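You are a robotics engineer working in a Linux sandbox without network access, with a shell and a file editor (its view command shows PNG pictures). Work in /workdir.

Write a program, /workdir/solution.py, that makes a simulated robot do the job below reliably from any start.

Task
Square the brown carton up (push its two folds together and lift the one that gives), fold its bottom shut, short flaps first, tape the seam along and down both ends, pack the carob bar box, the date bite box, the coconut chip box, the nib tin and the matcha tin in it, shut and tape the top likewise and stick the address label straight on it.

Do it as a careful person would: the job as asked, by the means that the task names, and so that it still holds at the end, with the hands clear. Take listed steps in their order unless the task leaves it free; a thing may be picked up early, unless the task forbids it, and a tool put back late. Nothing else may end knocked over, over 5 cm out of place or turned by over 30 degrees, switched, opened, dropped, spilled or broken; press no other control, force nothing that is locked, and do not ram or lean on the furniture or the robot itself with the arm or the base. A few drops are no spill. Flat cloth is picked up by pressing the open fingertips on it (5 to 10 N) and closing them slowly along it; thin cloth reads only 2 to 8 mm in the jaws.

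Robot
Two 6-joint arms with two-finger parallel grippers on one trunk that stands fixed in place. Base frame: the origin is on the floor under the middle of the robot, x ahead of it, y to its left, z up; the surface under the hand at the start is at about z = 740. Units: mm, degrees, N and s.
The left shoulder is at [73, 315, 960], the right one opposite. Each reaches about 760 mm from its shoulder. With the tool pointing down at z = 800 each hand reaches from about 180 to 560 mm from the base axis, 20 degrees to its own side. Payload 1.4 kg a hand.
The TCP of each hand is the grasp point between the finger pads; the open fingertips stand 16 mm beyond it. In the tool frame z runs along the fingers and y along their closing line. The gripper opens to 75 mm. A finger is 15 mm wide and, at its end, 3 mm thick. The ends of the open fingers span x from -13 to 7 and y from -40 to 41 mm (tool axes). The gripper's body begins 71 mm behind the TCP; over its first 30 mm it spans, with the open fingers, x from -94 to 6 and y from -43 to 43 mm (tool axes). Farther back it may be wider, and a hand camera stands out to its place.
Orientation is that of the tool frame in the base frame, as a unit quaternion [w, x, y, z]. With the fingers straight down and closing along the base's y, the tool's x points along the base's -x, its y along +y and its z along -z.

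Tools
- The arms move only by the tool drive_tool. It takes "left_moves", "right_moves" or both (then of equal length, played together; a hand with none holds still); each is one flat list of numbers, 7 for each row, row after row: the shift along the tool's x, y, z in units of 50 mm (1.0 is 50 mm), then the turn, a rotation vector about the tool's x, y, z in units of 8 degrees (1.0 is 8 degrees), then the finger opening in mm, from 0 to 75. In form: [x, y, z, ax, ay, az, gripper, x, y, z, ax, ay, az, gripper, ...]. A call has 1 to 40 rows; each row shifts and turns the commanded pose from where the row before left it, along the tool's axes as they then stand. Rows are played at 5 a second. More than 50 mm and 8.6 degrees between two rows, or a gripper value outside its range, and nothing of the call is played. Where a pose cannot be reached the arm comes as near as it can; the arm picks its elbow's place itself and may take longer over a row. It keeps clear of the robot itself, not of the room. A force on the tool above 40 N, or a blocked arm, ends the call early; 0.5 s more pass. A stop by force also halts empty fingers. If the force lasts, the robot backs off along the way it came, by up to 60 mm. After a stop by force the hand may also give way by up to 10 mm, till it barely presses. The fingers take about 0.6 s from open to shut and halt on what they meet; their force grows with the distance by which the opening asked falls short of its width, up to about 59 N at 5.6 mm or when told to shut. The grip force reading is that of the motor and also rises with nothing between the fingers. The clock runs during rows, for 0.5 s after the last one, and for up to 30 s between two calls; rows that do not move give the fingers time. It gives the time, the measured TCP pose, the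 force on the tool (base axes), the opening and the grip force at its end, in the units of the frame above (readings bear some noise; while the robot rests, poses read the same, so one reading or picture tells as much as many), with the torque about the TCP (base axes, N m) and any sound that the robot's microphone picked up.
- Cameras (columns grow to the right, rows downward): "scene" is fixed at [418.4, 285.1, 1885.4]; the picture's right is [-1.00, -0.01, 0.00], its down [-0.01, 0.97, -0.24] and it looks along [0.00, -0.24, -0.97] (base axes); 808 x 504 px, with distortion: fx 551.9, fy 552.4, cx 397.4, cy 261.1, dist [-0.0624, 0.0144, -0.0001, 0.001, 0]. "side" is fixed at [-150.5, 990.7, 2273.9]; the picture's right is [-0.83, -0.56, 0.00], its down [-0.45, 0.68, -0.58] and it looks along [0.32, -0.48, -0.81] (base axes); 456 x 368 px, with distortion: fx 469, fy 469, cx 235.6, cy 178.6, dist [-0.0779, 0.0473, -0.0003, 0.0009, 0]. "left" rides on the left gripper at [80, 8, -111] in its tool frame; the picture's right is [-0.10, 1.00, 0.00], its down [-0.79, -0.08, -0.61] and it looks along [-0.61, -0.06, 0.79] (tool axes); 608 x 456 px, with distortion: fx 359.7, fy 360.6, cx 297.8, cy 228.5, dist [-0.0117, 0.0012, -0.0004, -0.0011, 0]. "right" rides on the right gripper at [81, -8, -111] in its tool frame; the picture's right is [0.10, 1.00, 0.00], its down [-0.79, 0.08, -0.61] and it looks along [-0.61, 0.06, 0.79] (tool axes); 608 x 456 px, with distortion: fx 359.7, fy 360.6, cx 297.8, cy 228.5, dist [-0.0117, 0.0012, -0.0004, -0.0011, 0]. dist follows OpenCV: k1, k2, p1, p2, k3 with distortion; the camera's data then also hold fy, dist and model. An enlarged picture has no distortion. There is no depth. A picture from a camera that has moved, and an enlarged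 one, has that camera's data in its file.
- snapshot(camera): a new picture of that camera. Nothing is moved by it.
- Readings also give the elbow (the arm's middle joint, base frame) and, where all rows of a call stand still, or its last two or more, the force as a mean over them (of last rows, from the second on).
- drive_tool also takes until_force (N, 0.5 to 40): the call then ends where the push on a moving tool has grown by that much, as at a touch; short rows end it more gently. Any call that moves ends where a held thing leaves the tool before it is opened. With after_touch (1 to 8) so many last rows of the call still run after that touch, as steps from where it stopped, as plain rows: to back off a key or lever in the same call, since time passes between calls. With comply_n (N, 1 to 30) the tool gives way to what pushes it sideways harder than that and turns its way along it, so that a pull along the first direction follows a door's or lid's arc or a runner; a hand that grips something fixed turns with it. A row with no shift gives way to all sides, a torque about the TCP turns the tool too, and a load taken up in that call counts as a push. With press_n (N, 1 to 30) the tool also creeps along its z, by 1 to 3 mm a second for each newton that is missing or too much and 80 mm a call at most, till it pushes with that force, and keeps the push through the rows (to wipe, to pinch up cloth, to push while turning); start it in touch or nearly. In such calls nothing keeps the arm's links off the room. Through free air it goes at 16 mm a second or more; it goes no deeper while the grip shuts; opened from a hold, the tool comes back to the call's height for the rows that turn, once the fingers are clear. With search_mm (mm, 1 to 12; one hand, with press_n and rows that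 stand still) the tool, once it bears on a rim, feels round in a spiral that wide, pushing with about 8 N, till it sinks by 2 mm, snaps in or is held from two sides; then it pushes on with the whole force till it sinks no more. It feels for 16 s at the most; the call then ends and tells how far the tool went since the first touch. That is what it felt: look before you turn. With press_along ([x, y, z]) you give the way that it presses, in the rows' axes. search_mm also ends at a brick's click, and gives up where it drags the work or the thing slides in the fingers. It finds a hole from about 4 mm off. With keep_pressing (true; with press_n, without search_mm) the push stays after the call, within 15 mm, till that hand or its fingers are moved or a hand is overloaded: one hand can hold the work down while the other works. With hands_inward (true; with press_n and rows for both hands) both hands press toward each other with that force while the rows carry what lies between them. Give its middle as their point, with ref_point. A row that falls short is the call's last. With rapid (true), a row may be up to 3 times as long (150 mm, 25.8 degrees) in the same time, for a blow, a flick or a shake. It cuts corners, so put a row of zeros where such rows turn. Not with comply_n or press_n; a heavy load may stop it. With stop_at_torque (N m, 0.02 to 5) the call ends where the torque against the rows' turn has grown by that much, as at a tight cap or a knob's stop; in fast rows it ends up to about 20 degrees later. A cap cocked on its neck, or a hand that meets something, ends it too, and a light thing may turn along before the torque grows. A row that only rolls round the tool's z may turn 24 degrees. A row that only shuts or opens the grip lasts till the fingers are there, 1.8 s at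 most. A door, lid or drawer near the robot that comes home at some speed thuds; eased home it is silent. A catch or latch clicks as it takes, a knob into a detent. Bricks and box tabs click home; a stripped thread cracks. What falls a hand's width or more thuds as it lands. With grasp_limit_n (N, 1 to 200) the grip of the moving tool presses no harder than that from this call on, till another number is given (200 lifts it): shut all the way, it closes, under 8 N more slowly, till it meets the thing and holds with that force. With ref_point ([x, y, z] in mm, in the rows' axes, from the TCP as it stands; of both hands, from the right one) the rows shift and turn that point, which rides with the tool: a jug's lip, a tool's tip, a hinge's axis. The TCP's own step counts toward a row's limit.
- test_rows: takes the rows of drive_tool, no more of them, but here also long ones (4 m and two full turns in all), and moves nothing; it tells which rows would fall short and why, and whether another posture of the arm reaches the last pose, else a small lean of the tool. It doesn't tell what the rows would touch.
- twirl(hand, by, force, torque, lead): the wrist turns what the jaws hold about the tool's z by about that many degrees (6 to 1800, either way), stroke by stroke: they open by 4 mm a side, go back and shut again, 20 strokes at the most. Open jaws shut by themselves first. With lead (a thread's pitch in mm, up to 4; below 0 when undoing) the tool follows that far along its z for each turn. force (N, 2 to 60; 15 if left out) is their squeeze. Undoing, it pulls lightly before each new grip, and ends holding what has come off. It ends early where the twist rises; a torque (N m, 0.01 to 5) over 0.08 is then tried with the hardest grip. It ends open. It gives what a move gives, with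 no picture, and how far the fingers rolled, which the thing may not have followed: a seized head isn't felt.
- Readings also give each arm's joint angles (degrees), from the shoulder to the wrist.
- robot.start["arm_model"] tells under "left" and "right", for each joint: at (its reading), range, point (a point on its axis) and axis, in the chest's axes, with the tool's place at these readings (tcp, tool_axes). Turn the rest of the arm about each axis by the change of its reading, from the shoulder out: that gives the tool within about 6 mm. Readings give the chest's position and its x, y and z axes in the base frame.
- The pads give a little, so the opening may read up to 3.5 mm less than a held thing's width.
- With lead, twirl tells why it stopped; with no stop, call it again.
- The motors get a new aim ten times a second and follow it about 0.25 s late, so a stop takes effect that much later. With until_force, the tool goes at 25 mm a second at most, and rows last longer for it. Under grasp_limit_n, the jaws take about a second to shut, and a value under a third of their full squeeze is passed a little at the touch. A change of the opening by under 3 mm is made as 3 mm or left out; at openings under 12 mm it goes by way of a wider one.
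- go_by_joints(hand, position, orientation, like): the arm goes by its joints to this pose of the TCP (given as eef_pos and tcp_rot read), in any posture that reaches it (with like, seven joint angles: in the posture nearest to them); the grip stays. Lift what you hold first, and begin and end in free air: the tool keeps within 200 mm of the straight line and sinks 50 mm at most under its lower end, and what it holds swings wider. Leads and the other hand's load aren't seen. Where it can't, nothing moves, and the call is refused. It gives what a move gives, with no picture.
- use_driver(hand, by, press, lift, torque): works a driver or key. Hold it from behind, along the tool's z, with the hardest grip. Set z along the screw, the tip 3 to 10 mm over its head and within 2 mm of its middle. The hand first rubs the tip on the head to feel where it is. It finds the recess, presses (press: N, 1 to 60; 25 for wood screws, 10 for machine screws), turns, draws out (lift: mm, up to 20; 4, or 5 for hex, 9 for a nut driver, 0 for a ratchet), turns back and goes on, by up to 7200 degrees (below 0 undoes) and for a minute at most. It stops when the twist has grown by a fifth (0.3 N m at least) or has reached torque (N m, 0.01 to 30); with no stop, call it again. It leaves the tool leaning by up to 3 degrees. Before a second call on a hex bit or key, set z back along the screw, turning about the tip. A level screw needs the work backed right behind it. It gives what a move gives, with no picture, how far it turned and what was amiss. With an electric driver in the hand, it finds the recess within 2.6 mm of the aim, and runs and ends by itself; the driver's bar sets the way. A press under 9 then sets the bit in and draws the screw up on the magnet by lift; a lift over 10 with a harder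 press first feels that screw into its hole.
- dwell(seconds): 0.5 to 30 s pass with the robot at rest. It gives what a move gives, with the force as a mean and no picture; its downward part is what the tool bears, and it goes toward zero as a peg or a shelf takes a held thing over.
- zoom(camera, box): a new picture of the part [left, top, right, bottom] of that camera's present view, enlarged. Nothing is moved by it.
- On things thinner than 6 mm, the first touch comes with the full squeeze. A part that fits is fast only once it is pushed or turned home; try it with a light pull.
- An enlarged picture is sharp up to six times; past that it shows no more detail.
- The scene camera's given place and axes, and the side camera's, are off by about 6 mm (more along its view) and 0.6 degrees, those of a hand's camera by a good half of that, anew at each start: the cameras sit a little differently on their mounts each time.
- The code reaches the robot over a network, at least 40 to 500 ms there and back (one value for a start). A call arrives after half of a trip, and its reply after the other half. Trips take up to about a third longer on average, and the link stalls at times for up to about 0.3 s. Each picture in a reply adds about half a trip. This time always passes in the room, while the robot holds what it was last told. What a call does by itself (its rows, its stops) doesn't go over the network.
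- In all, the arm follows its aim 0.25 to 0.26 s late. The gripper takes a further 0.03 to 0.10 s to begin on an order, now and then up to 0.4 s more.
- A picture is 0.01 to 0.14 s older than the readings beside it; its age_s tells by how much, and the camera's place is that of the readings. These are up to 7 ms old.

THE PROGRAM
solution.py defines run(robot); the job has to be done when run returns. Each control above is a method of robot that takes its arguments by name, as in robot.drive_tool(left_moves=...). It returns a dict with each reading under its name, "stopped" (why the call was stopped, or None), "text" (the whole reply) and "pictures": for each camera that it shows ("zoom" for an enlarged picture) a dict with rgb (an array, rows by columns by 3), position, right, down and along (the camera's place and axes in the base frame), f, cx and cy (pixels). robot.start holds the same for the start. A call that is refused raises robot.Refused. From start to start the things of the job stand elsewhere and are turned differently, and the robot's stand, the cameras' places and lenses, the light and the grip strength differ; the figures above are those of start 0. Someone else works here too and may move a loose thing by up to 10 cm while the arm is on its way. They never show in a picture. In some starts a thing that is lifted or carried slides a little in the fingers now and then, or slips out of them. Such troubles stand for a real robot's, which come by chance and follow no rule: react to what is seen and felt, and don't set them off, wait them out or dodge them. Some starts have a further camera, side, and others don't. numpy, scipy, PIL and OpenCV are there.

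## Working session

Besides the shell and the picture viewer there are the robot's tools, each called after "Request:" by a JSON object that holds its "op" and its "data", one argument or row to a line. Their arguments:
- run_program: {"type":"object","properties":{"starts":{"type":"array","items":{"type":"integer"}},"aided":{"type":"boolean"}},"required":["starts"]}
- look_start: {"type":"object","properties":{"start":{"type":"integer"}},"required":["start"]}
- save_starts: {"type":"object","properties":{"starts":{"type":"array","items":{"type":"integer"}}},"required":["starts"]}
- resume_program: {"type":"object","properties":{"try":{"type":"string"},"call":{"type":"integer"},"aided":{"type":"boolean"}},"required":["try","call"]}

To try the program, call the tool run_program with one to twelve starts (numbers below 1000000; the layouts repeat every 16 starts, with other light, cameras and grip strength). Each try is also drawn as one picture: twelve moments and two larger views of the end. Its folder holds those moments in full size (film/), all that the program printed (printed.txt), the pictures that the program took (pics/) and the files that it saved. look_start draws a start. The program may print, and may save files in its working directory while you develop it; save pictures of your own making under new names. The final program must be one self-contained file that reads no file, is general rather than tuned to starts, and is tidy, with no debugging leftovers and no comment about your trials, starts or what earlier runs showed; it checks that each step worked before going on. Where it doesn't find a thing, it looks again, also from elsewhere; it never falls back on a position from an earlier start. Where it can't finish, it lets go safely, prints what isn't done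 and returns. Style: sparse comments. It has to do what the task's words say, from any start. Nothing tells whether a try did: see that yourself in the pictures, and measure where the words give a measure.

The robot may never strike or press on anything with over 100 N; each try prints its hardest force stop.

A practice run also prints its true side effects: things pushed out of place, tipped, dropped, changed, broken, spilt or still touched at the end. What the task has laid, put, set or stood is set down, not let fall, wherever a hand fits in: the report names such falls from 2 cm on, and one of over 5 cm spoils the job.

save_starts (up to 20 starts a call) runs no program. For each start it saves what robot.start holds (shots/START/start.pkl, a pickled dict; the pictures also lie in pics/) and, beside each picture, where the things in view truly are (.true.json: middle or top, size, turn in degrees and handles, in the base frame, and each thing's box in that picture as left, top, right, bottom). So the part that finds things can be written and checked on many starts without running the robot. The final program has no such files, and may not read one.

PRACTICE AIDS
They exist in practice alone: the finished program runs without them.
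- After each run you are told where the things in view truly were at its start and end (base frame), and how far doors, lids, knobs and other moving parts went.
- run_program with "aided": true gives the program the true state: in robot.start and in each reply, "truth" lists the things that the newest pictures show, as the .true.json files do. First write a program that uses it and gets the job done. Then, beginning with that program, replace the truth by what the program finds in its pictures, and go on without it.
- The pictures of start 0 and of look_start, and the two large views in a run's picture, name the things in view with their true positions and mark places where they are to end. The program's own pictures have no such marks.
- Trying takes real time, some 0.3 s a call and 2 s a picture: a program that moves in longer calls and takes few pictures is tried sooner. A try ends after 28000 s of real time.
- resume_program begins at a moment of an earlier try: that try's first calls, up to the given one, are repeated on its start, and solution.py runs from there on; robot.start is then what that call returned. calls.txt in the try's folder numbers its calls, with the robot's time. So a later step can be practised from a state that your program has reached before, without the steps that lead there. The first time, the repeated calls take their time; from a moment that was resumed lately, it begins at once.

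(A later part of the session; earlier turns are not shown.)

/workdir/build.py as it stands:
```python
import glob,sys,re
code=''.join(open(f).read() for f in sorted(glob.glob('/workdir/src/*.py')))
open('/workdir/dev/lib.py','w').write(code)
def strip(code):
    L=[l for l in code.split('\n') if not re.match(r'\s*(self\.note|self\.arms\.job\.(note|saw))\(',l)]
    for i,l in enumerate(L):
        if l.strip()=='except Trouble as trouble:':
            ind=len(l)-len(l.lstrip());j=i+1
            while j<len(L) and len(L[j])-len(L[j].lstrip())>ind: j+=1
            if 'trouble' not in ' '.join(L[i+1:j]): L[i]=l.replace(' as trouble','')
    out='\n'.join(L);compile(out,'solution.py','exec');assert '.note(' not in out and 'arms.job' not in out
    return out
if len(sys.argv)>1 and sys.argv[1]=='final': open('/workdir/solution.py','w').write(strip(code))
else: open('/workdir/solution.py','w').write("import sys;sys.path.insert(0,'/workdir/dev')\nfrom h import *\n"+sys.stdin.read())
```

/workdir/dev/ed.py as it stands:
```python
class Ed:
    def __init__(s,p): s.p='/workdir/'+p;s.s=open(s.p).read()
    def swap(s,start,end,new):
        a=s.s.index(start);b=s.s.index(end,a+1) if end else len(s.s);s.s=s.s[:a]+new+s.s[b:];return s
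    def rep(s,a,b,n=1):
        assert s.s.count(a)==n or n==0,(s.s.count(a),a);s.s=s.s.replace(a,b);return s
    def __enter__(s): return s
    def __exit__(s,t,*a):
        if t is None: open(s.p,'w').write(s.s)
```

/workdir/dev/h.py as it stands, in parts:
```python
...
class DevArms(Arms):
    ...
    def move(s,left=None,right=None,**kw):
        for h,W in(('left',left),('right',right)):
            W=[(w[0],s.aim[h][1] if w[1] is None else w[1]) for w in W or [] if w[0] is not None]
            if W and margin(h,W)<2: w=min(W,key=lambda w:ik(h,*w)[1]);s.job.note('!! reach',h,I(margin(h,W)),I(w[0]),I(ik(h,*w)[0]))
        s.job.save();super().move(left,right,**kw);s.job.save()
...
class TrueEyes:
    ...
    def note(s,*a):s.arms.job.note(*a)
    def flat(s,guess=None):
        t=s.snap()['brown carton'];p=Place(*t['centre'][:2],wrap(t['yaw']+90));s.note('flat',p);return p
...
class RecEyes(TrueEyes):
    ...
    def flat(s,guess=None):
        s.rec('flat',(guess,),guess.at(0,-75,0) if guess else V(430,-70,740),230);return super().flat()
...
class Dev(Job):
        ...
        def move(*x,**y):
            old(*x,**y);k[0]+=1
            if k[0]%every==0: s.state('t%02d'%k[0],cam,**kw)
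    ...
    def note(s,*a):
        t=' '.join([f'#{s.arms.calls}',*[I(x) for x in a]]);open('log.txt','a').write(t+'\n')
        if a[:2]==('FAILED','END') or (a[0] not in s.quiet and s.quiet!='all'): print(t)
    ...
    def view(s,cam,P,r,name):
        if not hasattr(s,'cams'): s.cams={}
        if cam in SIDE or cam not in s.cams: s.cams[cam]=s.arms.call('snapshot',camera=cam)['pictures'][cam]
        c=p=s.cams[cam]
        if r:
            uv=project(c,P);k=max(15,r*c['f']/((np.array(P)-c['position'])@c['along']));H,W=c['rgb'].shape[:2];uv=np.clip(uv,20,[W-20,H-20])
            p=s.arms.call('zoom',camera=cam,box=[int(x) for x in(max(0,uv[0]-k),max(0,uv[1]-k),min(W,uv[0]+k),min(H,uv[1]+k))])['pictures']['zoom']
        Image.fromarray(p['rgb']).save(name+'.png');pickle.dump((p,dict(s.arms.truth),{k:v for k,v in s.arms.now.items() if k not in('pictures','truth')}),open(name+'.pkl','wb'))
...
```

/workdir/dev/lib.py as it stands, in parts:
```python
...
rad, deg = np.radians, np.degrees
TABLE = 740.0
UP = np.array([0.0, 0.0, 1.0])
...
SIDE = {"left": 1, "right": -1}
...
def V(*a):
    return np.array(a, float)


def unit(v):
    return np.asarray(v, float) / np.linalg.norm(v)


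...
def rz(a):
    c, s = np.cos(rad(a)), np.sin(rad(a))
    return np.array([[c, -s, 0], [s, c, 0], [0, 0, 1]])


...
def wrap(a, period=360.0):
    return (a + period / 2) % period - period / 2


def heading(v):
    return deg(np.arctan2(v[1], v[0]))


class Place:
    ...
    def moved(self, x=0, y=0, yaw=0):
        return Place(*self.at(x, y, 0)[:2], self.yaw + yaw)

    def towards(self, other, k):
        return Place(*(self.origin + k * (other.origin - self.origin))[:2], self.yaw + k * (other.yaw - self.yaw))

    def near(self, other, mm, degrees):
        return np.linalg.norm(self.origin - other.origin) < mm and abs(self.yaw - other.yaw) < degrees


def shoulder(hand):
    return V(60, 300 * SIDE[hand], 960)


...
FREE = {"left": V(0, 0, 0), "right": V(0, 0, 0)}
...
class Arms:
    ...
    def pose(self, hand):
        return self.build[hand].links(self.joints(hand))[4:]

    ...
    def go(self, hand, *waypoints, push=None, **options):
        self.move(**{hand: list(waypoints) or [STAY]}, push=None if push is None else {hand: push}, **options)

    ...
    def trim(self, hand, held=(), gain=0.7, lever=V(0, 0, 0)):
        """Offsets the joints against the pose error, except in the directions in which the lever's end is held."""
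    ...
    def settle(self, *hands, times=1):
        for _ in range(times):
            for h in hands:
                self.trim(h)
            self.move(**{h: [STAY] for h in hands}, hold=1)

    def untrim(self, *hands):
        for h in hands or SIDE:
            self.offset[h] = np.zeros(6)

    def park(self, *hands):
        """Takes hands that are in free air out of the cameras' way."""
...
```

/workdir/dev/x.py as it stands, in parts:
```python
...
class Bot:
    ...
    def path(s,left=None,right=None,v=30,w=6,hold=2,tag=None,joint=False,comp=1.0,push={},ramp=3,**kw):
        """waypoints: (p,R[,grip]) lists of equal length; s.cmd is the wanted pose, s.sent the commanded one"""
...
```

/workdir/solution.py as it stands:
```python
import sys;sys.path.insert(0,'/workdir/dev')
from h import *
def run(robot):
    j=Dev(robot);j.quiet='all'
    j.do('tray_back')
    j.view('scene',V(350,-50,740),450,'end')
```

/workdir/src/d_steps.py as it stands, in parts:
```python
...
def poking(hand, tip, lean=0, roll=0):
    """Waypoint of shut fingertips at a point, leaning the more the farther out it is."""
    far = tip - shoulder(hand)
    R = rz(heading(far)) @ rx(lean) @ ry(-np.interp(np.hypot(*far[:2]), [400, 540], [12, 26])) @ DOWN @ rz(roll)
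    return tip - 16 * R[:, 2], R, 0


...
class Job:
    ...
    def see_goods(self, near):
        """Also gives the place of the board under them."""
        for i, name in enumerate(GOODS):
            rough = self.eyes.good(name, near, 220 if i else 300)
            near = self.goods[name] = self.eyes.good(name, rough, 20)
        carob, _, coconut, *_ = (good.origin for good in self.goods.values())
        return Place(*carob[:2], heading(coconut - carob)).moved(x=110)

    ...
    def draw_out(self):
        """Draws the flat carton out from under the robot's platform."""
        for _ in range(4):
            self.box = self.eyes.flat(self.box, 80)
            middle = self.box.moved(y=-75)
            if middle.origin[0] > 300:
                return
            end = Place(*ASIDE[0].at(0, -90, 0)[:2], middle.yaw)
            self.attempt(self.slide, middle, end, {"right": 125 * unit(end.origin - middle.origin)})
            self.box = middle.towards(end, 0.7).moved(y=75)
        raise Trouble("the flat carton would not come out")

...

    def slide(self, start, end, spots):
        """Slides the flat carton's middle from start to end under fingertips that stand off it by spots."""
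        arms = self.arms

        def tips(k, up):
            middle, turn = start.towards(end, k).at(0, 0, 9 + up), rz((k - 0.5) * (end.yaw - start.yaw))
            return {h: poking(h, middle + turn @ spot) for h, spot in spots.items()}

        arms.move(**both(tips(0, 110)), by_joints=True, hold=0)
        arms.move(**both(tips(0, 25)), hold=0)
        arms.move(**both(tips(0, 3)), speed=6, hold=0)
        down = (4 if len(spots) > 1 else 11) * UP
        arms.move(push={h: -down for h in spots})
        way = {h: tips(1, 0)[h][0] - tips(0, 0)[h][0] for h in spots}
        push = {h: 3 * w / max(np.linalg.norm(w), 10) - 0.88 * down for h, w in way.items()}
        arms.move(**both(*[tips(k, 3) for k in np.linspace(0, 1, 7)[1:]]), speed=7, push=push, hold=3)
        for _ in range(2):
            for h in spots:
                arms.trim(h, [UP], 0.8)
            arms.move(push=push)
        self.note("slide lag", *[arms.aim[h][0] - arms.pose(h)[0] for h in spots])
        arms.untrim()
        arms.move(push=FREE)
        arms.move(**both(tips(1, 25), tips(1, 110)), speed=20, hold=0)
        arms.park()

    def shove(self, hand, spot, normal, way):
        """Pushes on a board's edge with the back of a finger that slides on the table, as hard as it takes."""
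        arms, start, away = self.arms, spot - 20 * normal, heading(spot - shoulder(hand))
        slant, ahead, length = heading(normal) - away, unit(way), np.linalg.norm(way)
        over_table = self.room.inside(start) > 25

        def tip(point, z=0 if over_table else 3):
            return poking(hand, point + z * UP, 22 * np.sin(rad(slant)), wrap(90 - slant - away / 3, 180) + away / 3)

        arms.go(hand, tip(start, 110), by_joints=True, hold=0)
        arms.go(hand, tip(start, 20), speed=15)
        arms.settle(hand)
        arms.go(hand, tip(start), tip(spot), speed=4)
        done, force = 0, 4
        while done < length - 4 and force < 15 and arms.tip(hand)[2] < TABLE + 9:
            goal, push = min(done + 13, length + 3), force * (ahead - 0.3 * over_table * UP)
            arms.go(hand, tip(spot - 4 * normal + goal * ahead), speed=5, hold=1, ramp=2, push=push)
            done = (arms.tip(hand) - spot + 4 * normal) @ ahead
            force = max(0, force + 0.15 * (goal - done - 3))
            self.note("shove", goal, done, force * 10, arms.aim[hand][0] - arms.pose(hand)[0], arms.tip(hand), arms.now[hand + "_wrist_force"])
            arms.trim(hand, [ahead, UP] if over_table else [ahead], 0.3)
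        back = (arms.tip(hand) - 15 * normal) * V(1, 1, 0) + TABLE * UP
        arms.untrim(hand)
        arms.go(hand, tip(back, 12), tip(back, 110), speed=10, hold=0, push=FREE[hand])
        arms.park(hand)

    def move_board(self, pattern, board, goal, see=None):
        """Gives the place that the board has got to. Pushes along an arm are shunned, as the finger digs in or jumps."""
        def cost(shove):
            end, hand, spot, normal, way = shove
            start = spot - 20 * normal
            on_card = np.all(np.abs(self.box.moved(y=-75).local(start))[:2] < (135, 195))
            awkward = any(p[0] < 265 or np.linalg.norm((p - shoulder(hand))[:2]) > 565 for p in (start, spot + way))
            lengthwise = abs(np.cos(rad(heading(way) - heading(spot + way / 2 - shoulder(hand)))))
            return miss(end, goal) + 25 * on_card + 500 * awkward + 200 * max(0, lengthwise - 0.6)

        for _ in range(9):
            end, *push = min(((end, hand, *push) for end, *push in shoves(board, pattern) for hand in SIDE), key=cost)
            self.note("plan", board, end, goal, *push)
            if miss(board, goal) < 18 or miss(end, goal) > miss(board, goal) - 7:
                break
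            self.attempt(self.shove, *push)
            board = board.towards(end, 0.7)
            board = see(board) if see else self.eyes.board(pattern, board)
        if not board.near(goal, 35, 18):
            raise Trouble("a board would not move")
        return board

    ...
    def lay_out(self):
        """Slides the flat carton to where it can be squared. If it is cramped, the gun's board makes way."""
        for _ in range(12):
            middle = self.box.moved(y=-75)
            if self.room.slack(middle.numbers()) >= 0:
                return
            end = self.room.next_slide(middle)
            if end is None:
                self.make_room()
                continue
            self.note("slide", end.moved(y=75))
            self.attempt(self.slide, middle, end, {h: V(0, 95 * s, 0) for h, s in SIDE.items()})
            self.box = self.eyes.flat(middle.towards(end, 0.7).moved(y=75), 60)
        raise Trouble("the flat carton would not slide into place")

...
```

Request:
{"op": "resume_program", "data": {
  "try": "146_start14",
  "call": 860,
  "aided": true
}}

```text
start 14: the program ran to its end; ended at 2045 s after 114 calls; force stops 1, the hardest at 40 N; side effects: goods board was pushed out of place; picture: runs/147_start14/film.png
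truly, at the start (base frame, mm): brown carton middle [274.0, -226.0, 742.0], turned -114.0 degrees; carob bar box middle [350.0, 38.0, 764.0], turned -134.0 degrees; brown carton inside top [233.0, -208.0, 818.0], turned -114.0 degrees; date bite box middle [408.0, -18.0, 766.0], turned -134.0 degrees; coconut chip box middle [461.0, -70.0, 766.0], turned -134.0 degrees; nib tin middle [544.0, -88.0, 767.0], turned -134.0 degrees; matcha tin middle [482.0, -153.0, 767.0], turned -134.0 degrees; address label middle [230.0, -723.0, 815.0], turned -146.0 degrees; brown carton back top flap middle [294.0, -399.0, 751.0], turned to 0.0 degrees (shut 90.0, open 0.0); brown carton back wall middle [213.0, -363.0, 751.0], turned to 178.0 degrees (shut 90.0, open 0.0); brown carton back bottom flap middle [132.0, -326.0, 751.0], turned to 0.0 degrees (shut 90.0, open 0.0); brown carton front top flap middle [355.0, -262.0, 742.0], turned to 0.0 degrees (shut 90.0, open 0.0); brown carton left top flap middle [366.0, -228.0, 748.0], turned to 0.0 degrees (shut 90.0, open 0.0); brown carton left wall middle [288.0, -194.0, 748.0], turned to 2.0 degrees (shut 90.0, open 0.0); brown carton front bottom flap middle [193.0, -190.0, 742.0], turned to 0.0 degrees (shut 90.0, open 0.0); brown carton left bottom flap middle [211.0, -159.0, 748.0], turned to 0.0 degrees (shut 90.0, open 0.0)
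truly, at the end (base frame, mm): brown carton middle [292.0, -320.0, 792.0], turned 147.0 degrees; carob bar box middle [377.0, -240.0, 763.0], turned -32.0 degrees; brown carton inside top [333.0, -255.0, 748.0], turned 147.0 degrees; date bite box middle [337.0, -300.0, 764.0], turned -32.0 degrees; coconut chip box middle [326.0, -300.0, 800.0], turned -34.0 degrees; nib tin middle [399.0, -257.0, 799.0], turned -111.0 degrees; matcha tin middle [341.0, -214.0, 795.0], turned -101.0 degrees; address label middle [312.0, -281.0, 845.0], turned -122.0 degrees; brown carton front top flap middle [313.0, -288.0, 843.0], turned to 90.2 degrees (shut 90.0, open 0.0); brown carton right top flap middle [271.0, -215.0, 839.0], turned to 89.9 degrees (shut 90.0, open 0.0); brown carton left top flap middle [395.0, -295.0, 839.0], turned to 89.9 degrees (shut 90.0, open 0.0); brown carton back top flap middle [353.0, -222.0, 843.0], turned to 90.2 degrees (shut 90.0, open 0.0); brown carton right wall middle [239.0, -195.0, 792.0], turned to 89.6 degrees (shut 90.0, open 0.0); brown carton front bottom flap middle [313.0, -288.0, 742.0], turned to 90.0 degrees (shut 90.0, open 0.0); red tape gun middle [-33.0, -584.0, 777.0], turned -17.0 degrees; brown carton left wall middle [427.0, -315.0, 792.0], turned to 89.6 degrees (shut 90.0, open 0.0)
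truly, parts that move: brown carton back top flap turns from 90 (shut) to 0 (open) degrees: 0 at the start, -2.3 to 90.3 on the way, 90.2 at the end; brown carton back wall turns from 90 (shut) to 0 (open) degrees: 178 at the start, 45 to 178 on the way, 90.4 at the end; brown carton back bottom flap turns from 90 (shut) to 0 (open) degrees: 0 at the start, -32.4 to 90.3 on the way, 90 at the end; brown carton front top flap turns from 90 (shut) to 0 (open) degrees: 0 at the start, -11.6 to 90.3 on the way, 90.2 at the end; brown carton left top flap turns from 90 (shut) to 0 (open) degrees: 0 at the start, -8.9 to 96.2 on the way, 89.9 at the end; brown carton left wall turns from 90 (shut) to 0 (open) degrees: 2 at the start, 2 to 135 on the way, 89.6 at the end; brown carton front bottom flap turns from 90 (shut) to 0 (open) degrees: 0 at the start, -10 to 90.3 on the way, 90 at the end; brown carton left bottom flap turns from 90 (shut) to 0 (open) degrees: 0 at the start, 0 to 105.7 on the way, 89.7 at the end
resumed at 860 err 2.14
#972 FAILED END a board would not move ['tray_back', 'move_board']
```

```bash
cd /workdir; cut -c1-130 runs/$(ls -t runs | head -1)/log.txt | head -70
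```

```text
#869 !! reach right 1 252,-375,961 -51,16,111,87,44,-33
#874 saw shut carton scene 324,-252,57 0 0.88
#874 plan 372,117,-13 372,19,-26 419,-38,-44 left 393,210,740 0,-1,0 21,-103,0
#879 shove 13 15 33 -3,1,-3 400,200,746 -5,3,2
#880 shove 28 29 27 -7,-1,-5 407,188,748 -3,4,1
#881 shove 42 39 26 -3,-3,-2 405,176,745 -5,4,2
#882 shove 52 50 26 -1,-3,-2 406,166,745 -6,4,3
#883 shove 63 60 25 -2,-3,-1 409,156,744 -6,4,2
#884 shove 73 68 28 0,-5,0 408,148,743 -6,5,2
#885 shove 81 77 30 0,-4,0 410,139,743 -6,5,2
#886 shove 90 85 33 0,-5,0 411,131,743 -5,5,2
#887 shove 98 93 36 1,-5,0 412,123,743 -5,5,2
#888 shove 106 103 36 1,-3,-1 413,113,744 -6,5,3
#892 saw grey board scene 358,32,-19 0.95 err -5,-1,0
#892 plan 358,32,-19 353,-42,-44 419,-38,-44 right 417,112,740 0,-1,0 31,-100,0
#897 shove 13 15 32 -8,0,-4 431,104,747 5,9,-1
#898 shove 28 32 21 -13,0,-6 440,89,749 5,7,-2
#902 saw grey board scene 360,27,-21 0.96 err -5,-1,0
#902 plan 360,27,-21 354,-37,-42 419,-38,-44 right 421,105,740 0,-1,0 24,-87,0
#907 shove 13 17 30 -10,1,-4 437,96,748 4,8,-2
#908 shove 30 32 22 -11,-1,-6 442,81,749 5,6,-1
#912 saw grey board scene 361,23,-22 0.96 err -5,-1,0
#912 plan 361,23,-22 354,-40,-43 419,-38,-44 right 424,101,740 0,-1,0 22,-87,0
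#917 shove 13 18 28 -11,2,-5 439,90,748 6,8,-2
#918 shove 31 35 18 -9,2,-6 443,73,749 3,6,-2
#922 saw grey board scene 362,20,-23 0.96 err -5,0,0
#922 plan 362,20,-23 354,-43,-44 419,-38,-44 right 426,96,740 0,-1,0 21,-88,0
#927 shove 13 22 23 -9,7,-2 439,81,746 3,6,-2
#928 shove 35 36 16 -9,-1,-6 445,67,749 4,5,-1
#932 saw grey board scene 363,7,-27 0.96 err -4,0,0
#932 plan 363,7,-27 356,-24,-43 419,-38,-44 right 459,65,740 0,-1,0 10,-59,0
#937 shove 13 17 30 -12,2,-4 475,54,747 5,7,-2
#938 shove 30 34 20 -12,2,-6 478,37,749 6,7,-2
#942 saw grey board scene 363,3,-28 0.96 err -4,0,0
#942 plan 363,3,-28 355,-28,-44 419,-38,-44 right 461,59,740 0,-1,0 9,-59,0
#947 shove 13 16 30 -7,2,-3 471,47,746 6,8,-1
#948 shove 29 34 19 -13,3,-6 480,31,749 6,5,0
#952 saw grey board scene 363,-7,-31 0.97 err -5,-1,0
#952 plan 363,-7,-31 359,-24,-43 419,-38,-44 right 489,29,740 -1,-1,0 4,-45,0
#957 shove 13 17 29 -9,3,-3 501,17,746 6,7,-2
#958 shove 30 34 19 -13,2,-6 507,0,749 6,7,-2
#962 saw grey board scene 362,-16,-34 0.97 err -4,0,0
#962 plan 362,-16,-34 359,-27,-42 419,-38,-44 right 490,13,740 -1,-1,0 1,-30,0
#967 shove 13 17 29 -6,4,-2 499,-1,746 5,6,-1
#968 shove 30 34 20 -11,3,-6 505,-17,749 6,5,0
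#972 saw grey board scene 362,-27,-38 0.97 err -4,0,0
#972 FAILED END a board would not move ['tray_back', 'move_board']
```

```bash
cd /workdir; python - <<'E'
import sys; sys.path.insert(0,'dev')
from ed import Ed
with Ed('src/d_steps.py') as e:
    e.swap('    def shove(self','    def move_board(','''    def shove(self, hand, spot, normal, way):
        """Pushes on a board's edge with the back of a finger, as hard as it takes. The finger slides on the table, if that is there."""
        arms, start, away = self.arms, spot - 20 * normal, heading(spot - shoulder(hand))
        slant, ahead, length = heading(normal) - away, unit(way), np.linalg.norm(way)

        def tip(point, z):
            return poking(hand, point + z * UP, 22 * np.sin(rad(slant)), wrap(90 - slant - away / 3, 180) + away / 3)

        arms.go(hand, tip(start, 110), by_joints=True, hold=0)
        arms.go(hand, tip(start, 20), speed=15)
        arms.settle(hand)
        arms.go(hand, tip(start, -12), speed=4)
        z, down, held = (0, 0.3, [ahead, UP]) if arms.tip(hand)[2] > TABLE - 6 else (3, 0, [ahead])
        arms.go(hand, tip(start, z), tip(spot, z), speed=4)
        done, force = 0, 3
        while done < length - 4 and force < 15 and arms.tip(hand)[2] < TABLE + 9:
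            goal = min(done + 13, length + 3)
            arms.go(hand, tip(spot - 4 * normal + goal * ahead, z), speed=5, hold=1, ramp=2, push=force * (ahead - down * UP))
            done = (arms.tip(hand) - spot + 4 * normal) @ ahead
            force = max(1, force + 0.15 * (goal - done - 3))
            self.note("shove", goal, done, force * 10, arms.aim[hand][0] - arms.pose(hand)[0], arms.tip(hand), z)
            arms.trim(hand, held, 0.3)
        back = (arms.tip(hand) - 15 * normal) * V(1, 1, 0) + TABLE * UP
        arms.untrim(hand)
        arms.go(hand, tip(back, 12), tip(back, 110), speed=10, hold=0, push=FREE[hand])
        arms.park(hand)

''')
    e.rep('''        for _ in range(9):
            end, *push''','''        for _ in range(12):
            end, *push''')
E
python build.py <<'E'
def run(robot):
    j=Dev(robot);j.quiet='all'
    j.do('tray_back')
    j.view('scene',V(350,-50,740),450,'end')
E
```

```text
(no output)
```

Request:
{"op": "resume_program", "data": {
  "try": "146_start14",
  "call": 860,
  "aided": true
}}

```text
start 14: the program ran to its end; ended at 1924 s after 80 calls; force stops 0; side effects: goods board was pushed out of place; picture: runs/148_start14/film.png
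truly, at the start (base frame, mm): brown carton middle [274.0, -226.0, 742.0], turned -114.0 degrees; carob bar box middle [350.0, 38.0, 764.0], turned -134.0 degrees; brown carton inside top [233.0, -208.0, 818.0], turned -114.0 degrees; date bite box middle [408.0, -18.0, 766.0], turned -134.0 degrees; coconut chip box middle [461.0, -70.0, 766.0], turned -134.0 degrees; nib tin middle [544.0, -88.0, 767.0], turned -134.0 degrees; matcha tin middle [482.0, -153.0, 767.0], turned -134.0 degrees; address label middle [230.0, -723.0, 815.0], turned -146.0 degrees; brown carton back top flap middle [294.0, -399.0, 751.0], turned to 0.0 degrees (shut 90.0, open 0.0); brown carton back wall middle [213.0, -363.0, 751.0], turned to 178.0 degrees (shut 90.0, open 0.0); brown carton back bottom flap middle [132.0, -326.0, 751.0], turned to 0.0 degrees (shut 90.0, open 0.0); brown carton front top flap middle [355.0, -262.0, 742.0], turned to 0.0 degrees (shut 90.0, open 0.0); brown carton left top flap middle [366.0, -228.0, 748.0], turned to 0.0 degrees (shut 90.0, open 0.0); brown carton left wall middle [288.0, -194.0, 748.0], turned to 2.0 degrees (shut 90.0, open 0.0); brown carton front bottom flap middle [193.0, -190.0, 742.0], turned to 0.0 degrees (shut 90.0, open 0.0); brown carton left bottom flap middle [211.0, -159.0, 748.0], turned to 0.0 degrees (shut 90.0, open 0.0)
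truly, at the end (base frame, mm): brown carton middle [291.0, -319.0, 792.0], turned 147.0 degrees; address label middle [311.0, -281.0, 845.0], turned -122.0 degrees; brown carton front top flap middle [311.0, -287.0, 843.0], turned to 90.2 degrees (shut 90.0, open 0.0); brown carton right top flap middle [270.0, -215.0, 839.0], turned to 89.9 degrees (shut 90.0, open 0.0); brown carton left top flap middle [394.0, -294.0, 839.0], turned to 89.9 degrees (shut 90.0, open 0.0); brown carton back top flap middle [352.0, -222.0, 843.0], turned to 90.2 degrees (shut 90.0, open 0.0); brown carton right wall middle [238.0, -194.0, 792.0], turned to 89.6 degrees (shut 90.0, open 0.0); red tape gun middle [-33.0, -584.0, 777.0], turned -17.0 degrees; brown carton left wall middle [426.0, -315.0, 792.0], turned to 89.6 degrees (shut 90.0, open 0.0); tape gun board middle [-26.0, -586.0, 744.0], turned -117.0 degrees; carton leaflet middle [476.0, -540.0, 873.0], turned -141.0 degrees; brown carton back wall middle [373.0, -190.0, 792.0], turned to 90.4 degrees (shut 90.0, open 0.0); label feeder middle [244.0, -744.0, 777.0], turned -146.0 degrees
truly, parts that move: brown carton back top flap turns from 90 (shut) to 0 (open) degrees: 0 at the start, 0 to 90.2 on the way, 90.2 at the end; brown carton back wall turns from 90 (shut) to 0 (open) degrees: 178 at the start, 90.4 to 178 on the way, 90.4 at the end; brown carton back bottom flap turns from 90 (shut) to 0 (open) degrees: 0 at the start, 0 to 0 on the way, 0 at the end; brown carton front top flap turns from 90 (shut) to 0 (open) degrees: 0 at the start, 0 to 90.3 on the way, 90.2 at the end; brown carton left top flap turns from 90 (shut) to 0 (open) degrees: 0 at the start, 0 to 89.9 on the way, 89.9 at the end;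 brown carton left wall turns from 90 (shut) to 0 (open) degrees: 2 at the start, 2 to 89.6 on the way, 89.6 at the end; brown carton front bottom flap turns from 90 (shut) to 0 (open) degrees: 0 at the start, 0 to 0 on the way, 0 at the end; brown carton left bottom flap turns from 90 (shut) to 0 (open) degrees: 0 at the start, 0 to 0 on the way, 0 at the end
resumed at 860 err 0.0
#938 FAILED END a board would not move ['tray_back', 'move_board']
```

```bash
cd /workdir; cut -c1-130 runs/$(ls -t runs | head -1)/log.txt | head -50
```

```text
#869 !! reach right 1 252,-375,961 -51,16,111,87,44,-33
#874 saw shut carton scene 323,-252,57 0 0.89
#874 plan 372,117,-13 372,19,-26 419,-38,-44 left 393,210,740 0,-1,0 21,-103,0
#880 shove 13 22 12 -3,8,-7 399,192,750 3
#884 saw grey board scene 372,113,-13 0.79 err -5,-2,0
#884 plan 372,113,-13 372,14,-26 419,-38,-44 left 393,205,740 0,-1,0 20,-103,0
#890 shove 13 12 26 -1,-1,-2 398,197,745 3
#891 shove 25 25 23 -4,-2,-2 403,186,745 3
#892 shove 38 35 22 -3,-3,-1 405,175,744 3
#893 shove 48 46 21 -2,-3,-1 405,164,744 3
#894 shove 59 55 22 -2,-4,0 407,156,743 3
#895 shove 68 64 23 -1,-4,0 409,146,743 3
#896 shove 77 73 25 0,-4,0 409,137,743 3
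#897 shove 86 82 27 -1,-4,0 411,129,743 3
#898 shove 95 92 27 -1,-4,0 414,120,743 3
#899 shove 105 99 31 1,-5,0 414,112,743 3
#900 shove 108 104 32 1,-4,-1 414,107,744 3
#904 saw grey board scene 360,26,-20 0.95 err -5,-1,0
#904 plan 360,26,-20 354,-38,-42 419,-38,-44 right 420,105,740 0,-1,0 25,-87,0
#910 shove 13 9 31 -4,-5,-3 430,101,743 0
#911 shove 22 21 28 -8,-3,-3 436,90,743 0
#912 shove 34 30 30 -7,-7,-5 439,82,746 0
#913 shove 43 40 29 -9,-5,-8 443,73,748 0
#914 shove 53 57 20 -6,1,-9 443,56,749 0
#915 shove 70 68 18 -1,-2,-9 442,44,749 0
#916 shove 81 79 17 1,-2,-9 443,33,749 0
#917 shove 92 88 18 2,-3,-9 445,24,749 0
#921 saw grey board scene 361,6,-25 0.96 err -5,-1,1
#921 plan 361,6,-25 352,-46,-43 419,-38,-44 right 429,80,740 0,-1,0 14,-74,0
#927 shove 13 8 33 -5,-6,-2 438,77,742 0
#928 shove 21 17 35 -6,-5,-2 441,68,743 0
#929 shove 30 30 30 -8,-1,-3 444,55,743 0
#930 shove 43 41 28 -5,-3,-4 444,44,744 0
#931 shove 54 52 27 -3,-3,-5 443,33,745 0
#932 shove 65 62 27 -1,-3,-6 443,22,746 0
#933 shove 75 70 30 0,-5,-6 444,15,746 0
#934 shove 78 73 33 0,-5,-6 445,11,746 0
#938 saw grey board scene 353,-39,-37 0.97 err -4,-1,1
#938 plan 353,-39,-37 351,-45,-41 419,-38,-44 left 482,-18,740 -1,-1,0 0,-15,0
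#938 FAILED END a board would not move ['tray_back', 'move_board']
```

```bash
cd /workdir; cp -r src src_old7; grep -n "def make_room" -B48 -A22 src_old5/d_steps.py | sed -n '/def push_board\|def shove\|def move_board\|def nudge/,$p' | cut -d- -f2- | head -60; python - <<'E'
import sys; sys.path.insert(0,'dev')
from ed import Ed
with Ed('src/d_steps.py') as e:
    e.rep('def slide(self, start, end, spots):','def slide(self, start, end, spots, force):')
    e.rep('''        down = (4 if len(spots) > 1 else 11) * UP
        arms.move(push={h: -down for h in spots})
''','''        arms.move(push={h: -force * UP for h in spots})
''')
    e.rep('{h: 3 * w / max(np.linalg.norm(w), 10) - 0.88 * down for h, w in way.items()}','{h: force * (0.7 * w / max(np.linalg.norm(w), 10) - 0.9 * UP) for h, w in way.items()}')
    e.rep('unit(end.origin - middle.origin)})','unit(end.origin - middle.origin)}, 10)')
    e.rep('for h, s in SIDE.items()})\n            self.box = self.eyes.flat(middle','for h, s in SIDE.items()}, 4)\n            self.box = self.eyes.flat(middle')
E
python build.py <<'E'
def run(robot):
    j=Dev(robot);j.quiet='all'
    def go():
        b=j.tray_home;goal=b.moved(-144,84,32)
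        for i in range(3):
            if b.near(goal,12,5):break
            mid=rz((b.yaw+goal.yaw)/2)
            j.slide(b,goal,{h:mid@V(0,72*s,0) for h,s in SIDE.items()},11)
            b=j.see_goods(b.towards(goal,.7));j.note('board',b,goal)
    j.do(go)
    j.view('scene',V(350,-50,740),450,'end')
E
```

```text
    def shove_board(self, by):
        """Pushes the gun's board sideways with two spread fingertips."""
        arms, s = self.arms, np.sign(by)

        def tips(y, z):
            return self.board.tip(0, y - s * (85 + PAD), z, rz(-90 * s) @ DOWN, 70)

        arms.go("right", tips(-18 * s, 110), by_joints=True, hold=0)
        arms.go("right", tips(-18 * s, 20), speed=15)
        arms.settle("right")
        arms.go("right", tips(-18 * s, -2), speed=4)
        arms.go("right", tips(by, -2), speed=4, push=6 * s * self.board.axes[:, 1], ramp=6)
        for _ in range(2):
            arms.trim("right", [UP])
            arms.go("right")
        arms.untrim("right")
        arms.go("right", tips(by - 20 * s, 8), tips(by - 20 * s, 110), speed=10, hold=0, push=FREE["right"])
        arms.park("right")

    def move_board(self, goal):
        for _ in range(5):
            self.board = self.eyes.board(self.board)
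            by = self.board.local(goal.origin)[1]
            if abs(by) < 9:
                self.gun = self.eyes.gun(self.board.moved(yaw=10))
                return
            self.attempt(self.shove_board, by)
            self.board = self.board.moved(y=0.7 * by)
        raise Trouble("the tape gun's board would not move")

150:    def make_room(self):
        if self.board_home:
            raise Trouble("there is no room to square the carton")
        self.board = self.board_home = self.eyes.board(self.gun.moved(yaw=-10))
        self.move_board(self.board.moved(y=-70))
        self.box = self.eyes.flat(self.box)
        self.room = Room(self.eyes.look("scene"), self.box)

    def board_back(self):
        if self.board_home:
            self.move_board(self.board_home)

    def lay_out(self):
        """Slides the flat carton to where it can be squared. If it is cramped, the gun's board makes way."""
        for _ in range(12):
            middle = self.box.moved(y=-75)
            if self.room.slack(middle.numbers()) >= 0:
                return
            end = self.room.next_slide(middle)
            if end is None:
                self.make_room()
                continue
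            self.note("slide", end.moved(y=75))
```

Request:
{"op": "resume_program", "data": {
  "try": "146_start14",
  "call": 67,
  "aided": true
}}

```text
start 14: the program ran to its end; ended at 112 s after 8 calls; force stops 0; side effects: none; picture: runs/149_start14/film.png
truly, at the start (base frame, mm): brown carton middle [274.0, -226.0, 742.0], turned -114.0 degrees; carob bar box middle [350.0, 38.0, 764.0], turned -134.0 degrees; brown carton inside top [233.0, -208.0, 818.0], turned -114.0 degrees; date bite box middle [408.0, -18.0, 766.0], turned -134.0 degrees; coconut chip box middle [461.0, -70.0, 766.0], turned -134.0 degrees; nib tin middle [544.0, -88.0, 767.0], turned -134.0 degrees; matcha tin middle [482.0, -153.0, 767.0], turned -134.0 degrees; address label middle [230.0, -723.0, 815.0], turned -146.0 degrees; brown carton back top flap middle [294.0, -399.0, 751.0], turned to 0.0 degrees (shut 90.0, open 0.0); brown carton back wall middle [213.0, -363.0, 751.0], turned to 178.0 degrees (shut 90.0, open 0.0); brown carton back bottom flap middle [132.0, -326.0, 751.0], turned to 0.0 degrees (shut 90.0, open 0.0); brown carton front top flap middle [355.0, -262.0, 742.0], turned to 0.0 degrees (shut 90.0, open 0.0); brown carton left top flap middle [366.0, -228.0, 748.0], turned to 0.0 degrees (shut 90.0, open 0.0); brown carton left wall middle [288.0, -194.0, 748.0], turned to 2.0 degrees (shut 90.0, open 0.0); brown carton front bottom flap middle [193.0, -190.0, 742.0], turned to 0.0 degrees (shut 90.0, open 0.0); brown carton left bottom flap middle [211.0, -159.0, 748.0], turned to 0.0 degrees (shut 90.0, open 0.0)
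truly, at the end (base frame, mm): brown carton middle [274.0, -226.0, 742.0], turned -114.0 degrees; carob bar box middle [350.0, 38.0, 764.0], turned -134.0 degrees; brown carton inside top [233.0, -208.0, 818.0], turned -114.0 degrees; date bite box middle [408.0, -18.0, 766.0], turned -134.0 degrees; coconut chip box middle [461.0, -70.0, 766.0], turned -134.0 degrees; nib tin middle [544.0, -88.0, 767.0], turned -134.0 degrees; matcha tin middle [482.0, -153.0, 767.0], turned -134.0 degrees; address label middle [230.0, -723.0, 815.0], turned -146.0 degrees; snack board middle [429.0, -39.0, 744.0], turned -134.0 degrees; brown carton left top flap middle [366.0, -228.0, 748.0], turned to 0.0 degrees (shut 90.0, open 0.0); brown carton left wall middle [288.0, -194.0, 748.0], turned to 2.0 degrees (shut 90.0, open 0.0); brown carton front top flap middle [355.0, -262.0, 742.0], turned to 0.0 degrees (shut 90.0, open 0.0); brown carton left bottom flap middle [211.0, -159.0, 748.0], turned to 0.0 degrees (shut 90.0, open 0.0); brown carton front bottom flap middle [193.0, -190.0, 742.0], turned to 0.0 degrees (shut 90.0, open 0.0); brown carton back wall middle [213.0, -363.0, 751.0], turned to 178.0 degrees (shut 90.0, open 0.0); brown carton back top flap middle [294.0, -399.0, 751.0], turned to 0.0 degrees (shut 90.0, open 0.0)
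truly, parts that move: brown carton back top flap turns from 90 (shut) to 0 (open) degrees: 0 at the start, 0 to 0 on the way, 0 at the end; brown carton back wall turns from 90 (shut) to 0 (open) degrees: 178 at the start, 178 to 178 on the way, 178 at the end; brown carton back bottom flap turns from 90 (shut) to 0 (open) degrees: 0 at the start, 0 to 0 on the way, 0 at the end; brown carton front top flap turns from 90 (shut) to 0 (open) degrees: 0 at the start, 0 to 0 on the way, 0 at the end; brown carton left top flap turns from 90 (shut) to 0 (open) degrees: 0 at the start, 0 to 0 on the way, 0 at the end; brown carton left wall turns from 90 (shut) to 0 (open) degrees: 2 at the start, 2 to 2 on the way, 2 at the end; brown carton front bottom flap turns from 90 (shut) to 0 (open) degrees: 0 at the start, 0 to 0 on the way, 0 at the end; brown carton left bottom flap turns from 90 (shut) to 0 (open) degrees: 0 at the start, 0 to 0 on the way, 0 at the end
resumed at 68 err 3.93
#74 FAILED END stopped in row 2 (left hand): the arm was blocked (arm near the other arm); the commanded pose is now the measured one ['go', 'slide', 'move', 'move', 'move', 'move']
```

```bash
cd /workdir; grep -v " saw " runs/$(ls -t runs | head -1)/log.txt | cut -c1-130 | head -50
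```

```text
#69 ## right hand out of reach, approached as far as the arm can: row 18 (row 18: the arm would meet the other arm; short by 9.0 m
#72 STOP stopped in row 2 (left hand): the arm was blocked (arm near the other arm); the commanded pose is now the measured one
#74 FAILED END stopped in row 2 (left hand): the arm was blocked (arm near the other arm); the commanded pose is now the measured 
```

```bash
cd /workdir; python build.py <<'E'
def run(robot):
    j=Dev(robot);j.quiet='all'
    def go():
        b=j.tray_home;goal=b.moved(-144,84,32)
        for i in range(3):
            if b.near(goal,12,5):break
            mid=rz((b.yaw+goal.yaw)/2)
            j.slide(b,goal,{h:mid@V(-60*s,75*s,0) for h,s in SIDE.items()},11)
            b=j.see_goods(b.towards(goal,.7));j.note('board',b,goal)
    j.do(go)
    j.view('scene',V(350,-50,740),450,'end')
E
```

```text
(no output)
```

Request:
{"op": "resume_program", "data": {
  "try": "146_start14",
  "call": 67,
  "aided": true
}}

```text
start 14: the program ran to its end; ended at 194 s after 68 calls; force stops 0; side effects: none; picture: runs/150_start14/film.png
truly, at the start (base frame, mm): brown carton middle [274.0, -226.0, 742.0], turned -114.0 degrees; carob bar box middle [350.0, 38.0, 764.0], turned -134.0 degrees; brown carton inside top [233.0, -208.0, 818.0], turned -114.0 degrees; date bite box middle [408.0, -18.0, 766.0], turned -134.0 degrees; coconut chip box middle [461.0, -70.0, 766.0], turned -134.0 degrees; nib tin middle [544.0, -88.0, 767.0], turned -134.0 degrees; matcha tin middle [482.0, -153.0, 767.0], turned -134.0 degrees; address label middle [230.0, -723.0, 815.0], turned -146.0 degrees; brown carton back top flap middle [294.0, -399.0, 751.0], turned to 0.0 degrees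 (shut 90.0, open 0.0); brown carton back wall middle [213.0, -363.0, 751.0], turned to 178.0 degrees (shut 90.0, open 0.0); brown carton back bottom flap middle [132.0, -326.0, 751.0], turned to 0.0 degrees (shut 90.0, open 0.0); brown carton front top flap middle [355.0, -262.0, 742.0], turned to 0.0 degrees (shut 90.0, open 0.0); brown carton left top flap middle [366.0, -228.0, 748.0], turned to 0.0 degrees (shut 90.0, open 0.0); brown carton left wall middle [288.0, -194.0, 748.0], turned to 2.0 degrees (shut 90.0, open 0.0); brown carton front bottom flap middle [193.0, -190.0, 742.0], turned to 0.0 degrees (shut 90.0, open 0.0); brown carton left bottom flap middle [211.0, -159.0, 748.0], turned to 0.0 degrees (shut 90.0, open 0.0)
truly, at the end (base frame, mm): brown carton middle [274.0, -226.0, 742.0], turned -114.0 degrees; carob bar box middle [329.0, 66.0, 764.0], turned -129.0 degrees; brown carton inside top [233.0, -208.0, 818.0], turned -114.0 degrees; date bite box middle [383.0, 55.0, 766.0], turned -129.0 degrees; coconut chip box middle [489.0, -11.0, 766.0], turned -159.0 degrees; nib tin middle [544.0, -85.0, 767.0], turned -134.0 degrees; matcha tin middle [482.0, -149.0, 767.0], turned -134.0 degrees; address label middle [230.0, -723.0, 815.0], turned -146.0 degrees; brown carton back wall middle [213.0, -363.0, 751.0], turned to 178.0 degrees (shut 90.0, open 0.0); brown carton back bottom flap middle [132.0, -326.0, 751.0], turned to 0.0 degrees (shut 90.0, open 0.0); brown carton back top flap middle [294.0, -399.0, 751.0], turned to 0.0 degrees (shut 90.0, open 0.0); red tape gun middle [-30.0, -591.0, 777.0], turned -17.0 degrees; brown carton front bottom flap middle [193.0, -190.0, 742.0], turned to 0.0 degrees (shut 90.0, open 0.0);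 brown carton front top flap middle [355.0, -262.0, 742.0], turned to 0.0 degrees (shut 90.0, open 0.0); brown carton left wall middle [288.0, -194.0, 748.0], turned to 2.0 degrees (shut 90.0, open 0.0); tape gun board middle [-26.0, -586.0, 744.0], turned -117.0 degrees
truly, parts that move: brown carton back top flap turns from 90 (shut) to 0 (open) degrees: 0 at the start, 0 to 0 on the way, 0 at the end; brown carton back wall turns from 90 (shut) to 0 (open) degrees: 178 at the start, 178 to 178 on the way, 178 at the end; brown carton back bottom flap turns from 90 (shut) to 0 (open) degrees: 0 at the start, 0 to 0 on the way, 0 at the end; brown carton front top flap turns from 90 (shut) to 0 (open) degrees: 0 at the start, 0 to 0 on the way, 0 at the end; brown carton left top flap turns from 90 (shut) to 0 (open) degrees: 0 at the start, 0 to 0 on the way, 0 at the end; brown carton left wall turns from 90 (shut) to 0 (open) degrees: 2 at the start, 2 to 2 on the way, 2 at the end; brown carton front bottom flap turns from 90 (shut) to 0 (open) degrees: 0 at the start, 0 to 0 on the way, 0 at the end; brown carton left bottom flap turns from 90 (shut) to 0 (open) degrees: 0 at the start, 0 to 0 on the way, 0 at the end
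resumed at 68 err 0.0
```

```bash
cd /workdir; grep -v " saw " runs/$(ls -t runs | head -1)/log.txt | cut -c1-130 | head -50
```

```text
#75 slide lag 2,-5,21 1,-10,5
#90 board 414,7,-30 372,122,-12
#97 slide lag 0,-4,17 9,-8,5
#112 board 414,15,-28 372,122,-12
#119 slide lag 1,-4,19 13,-4,6
#134 board 416,19,-25 372,122,-12
== go done #134 t189
```

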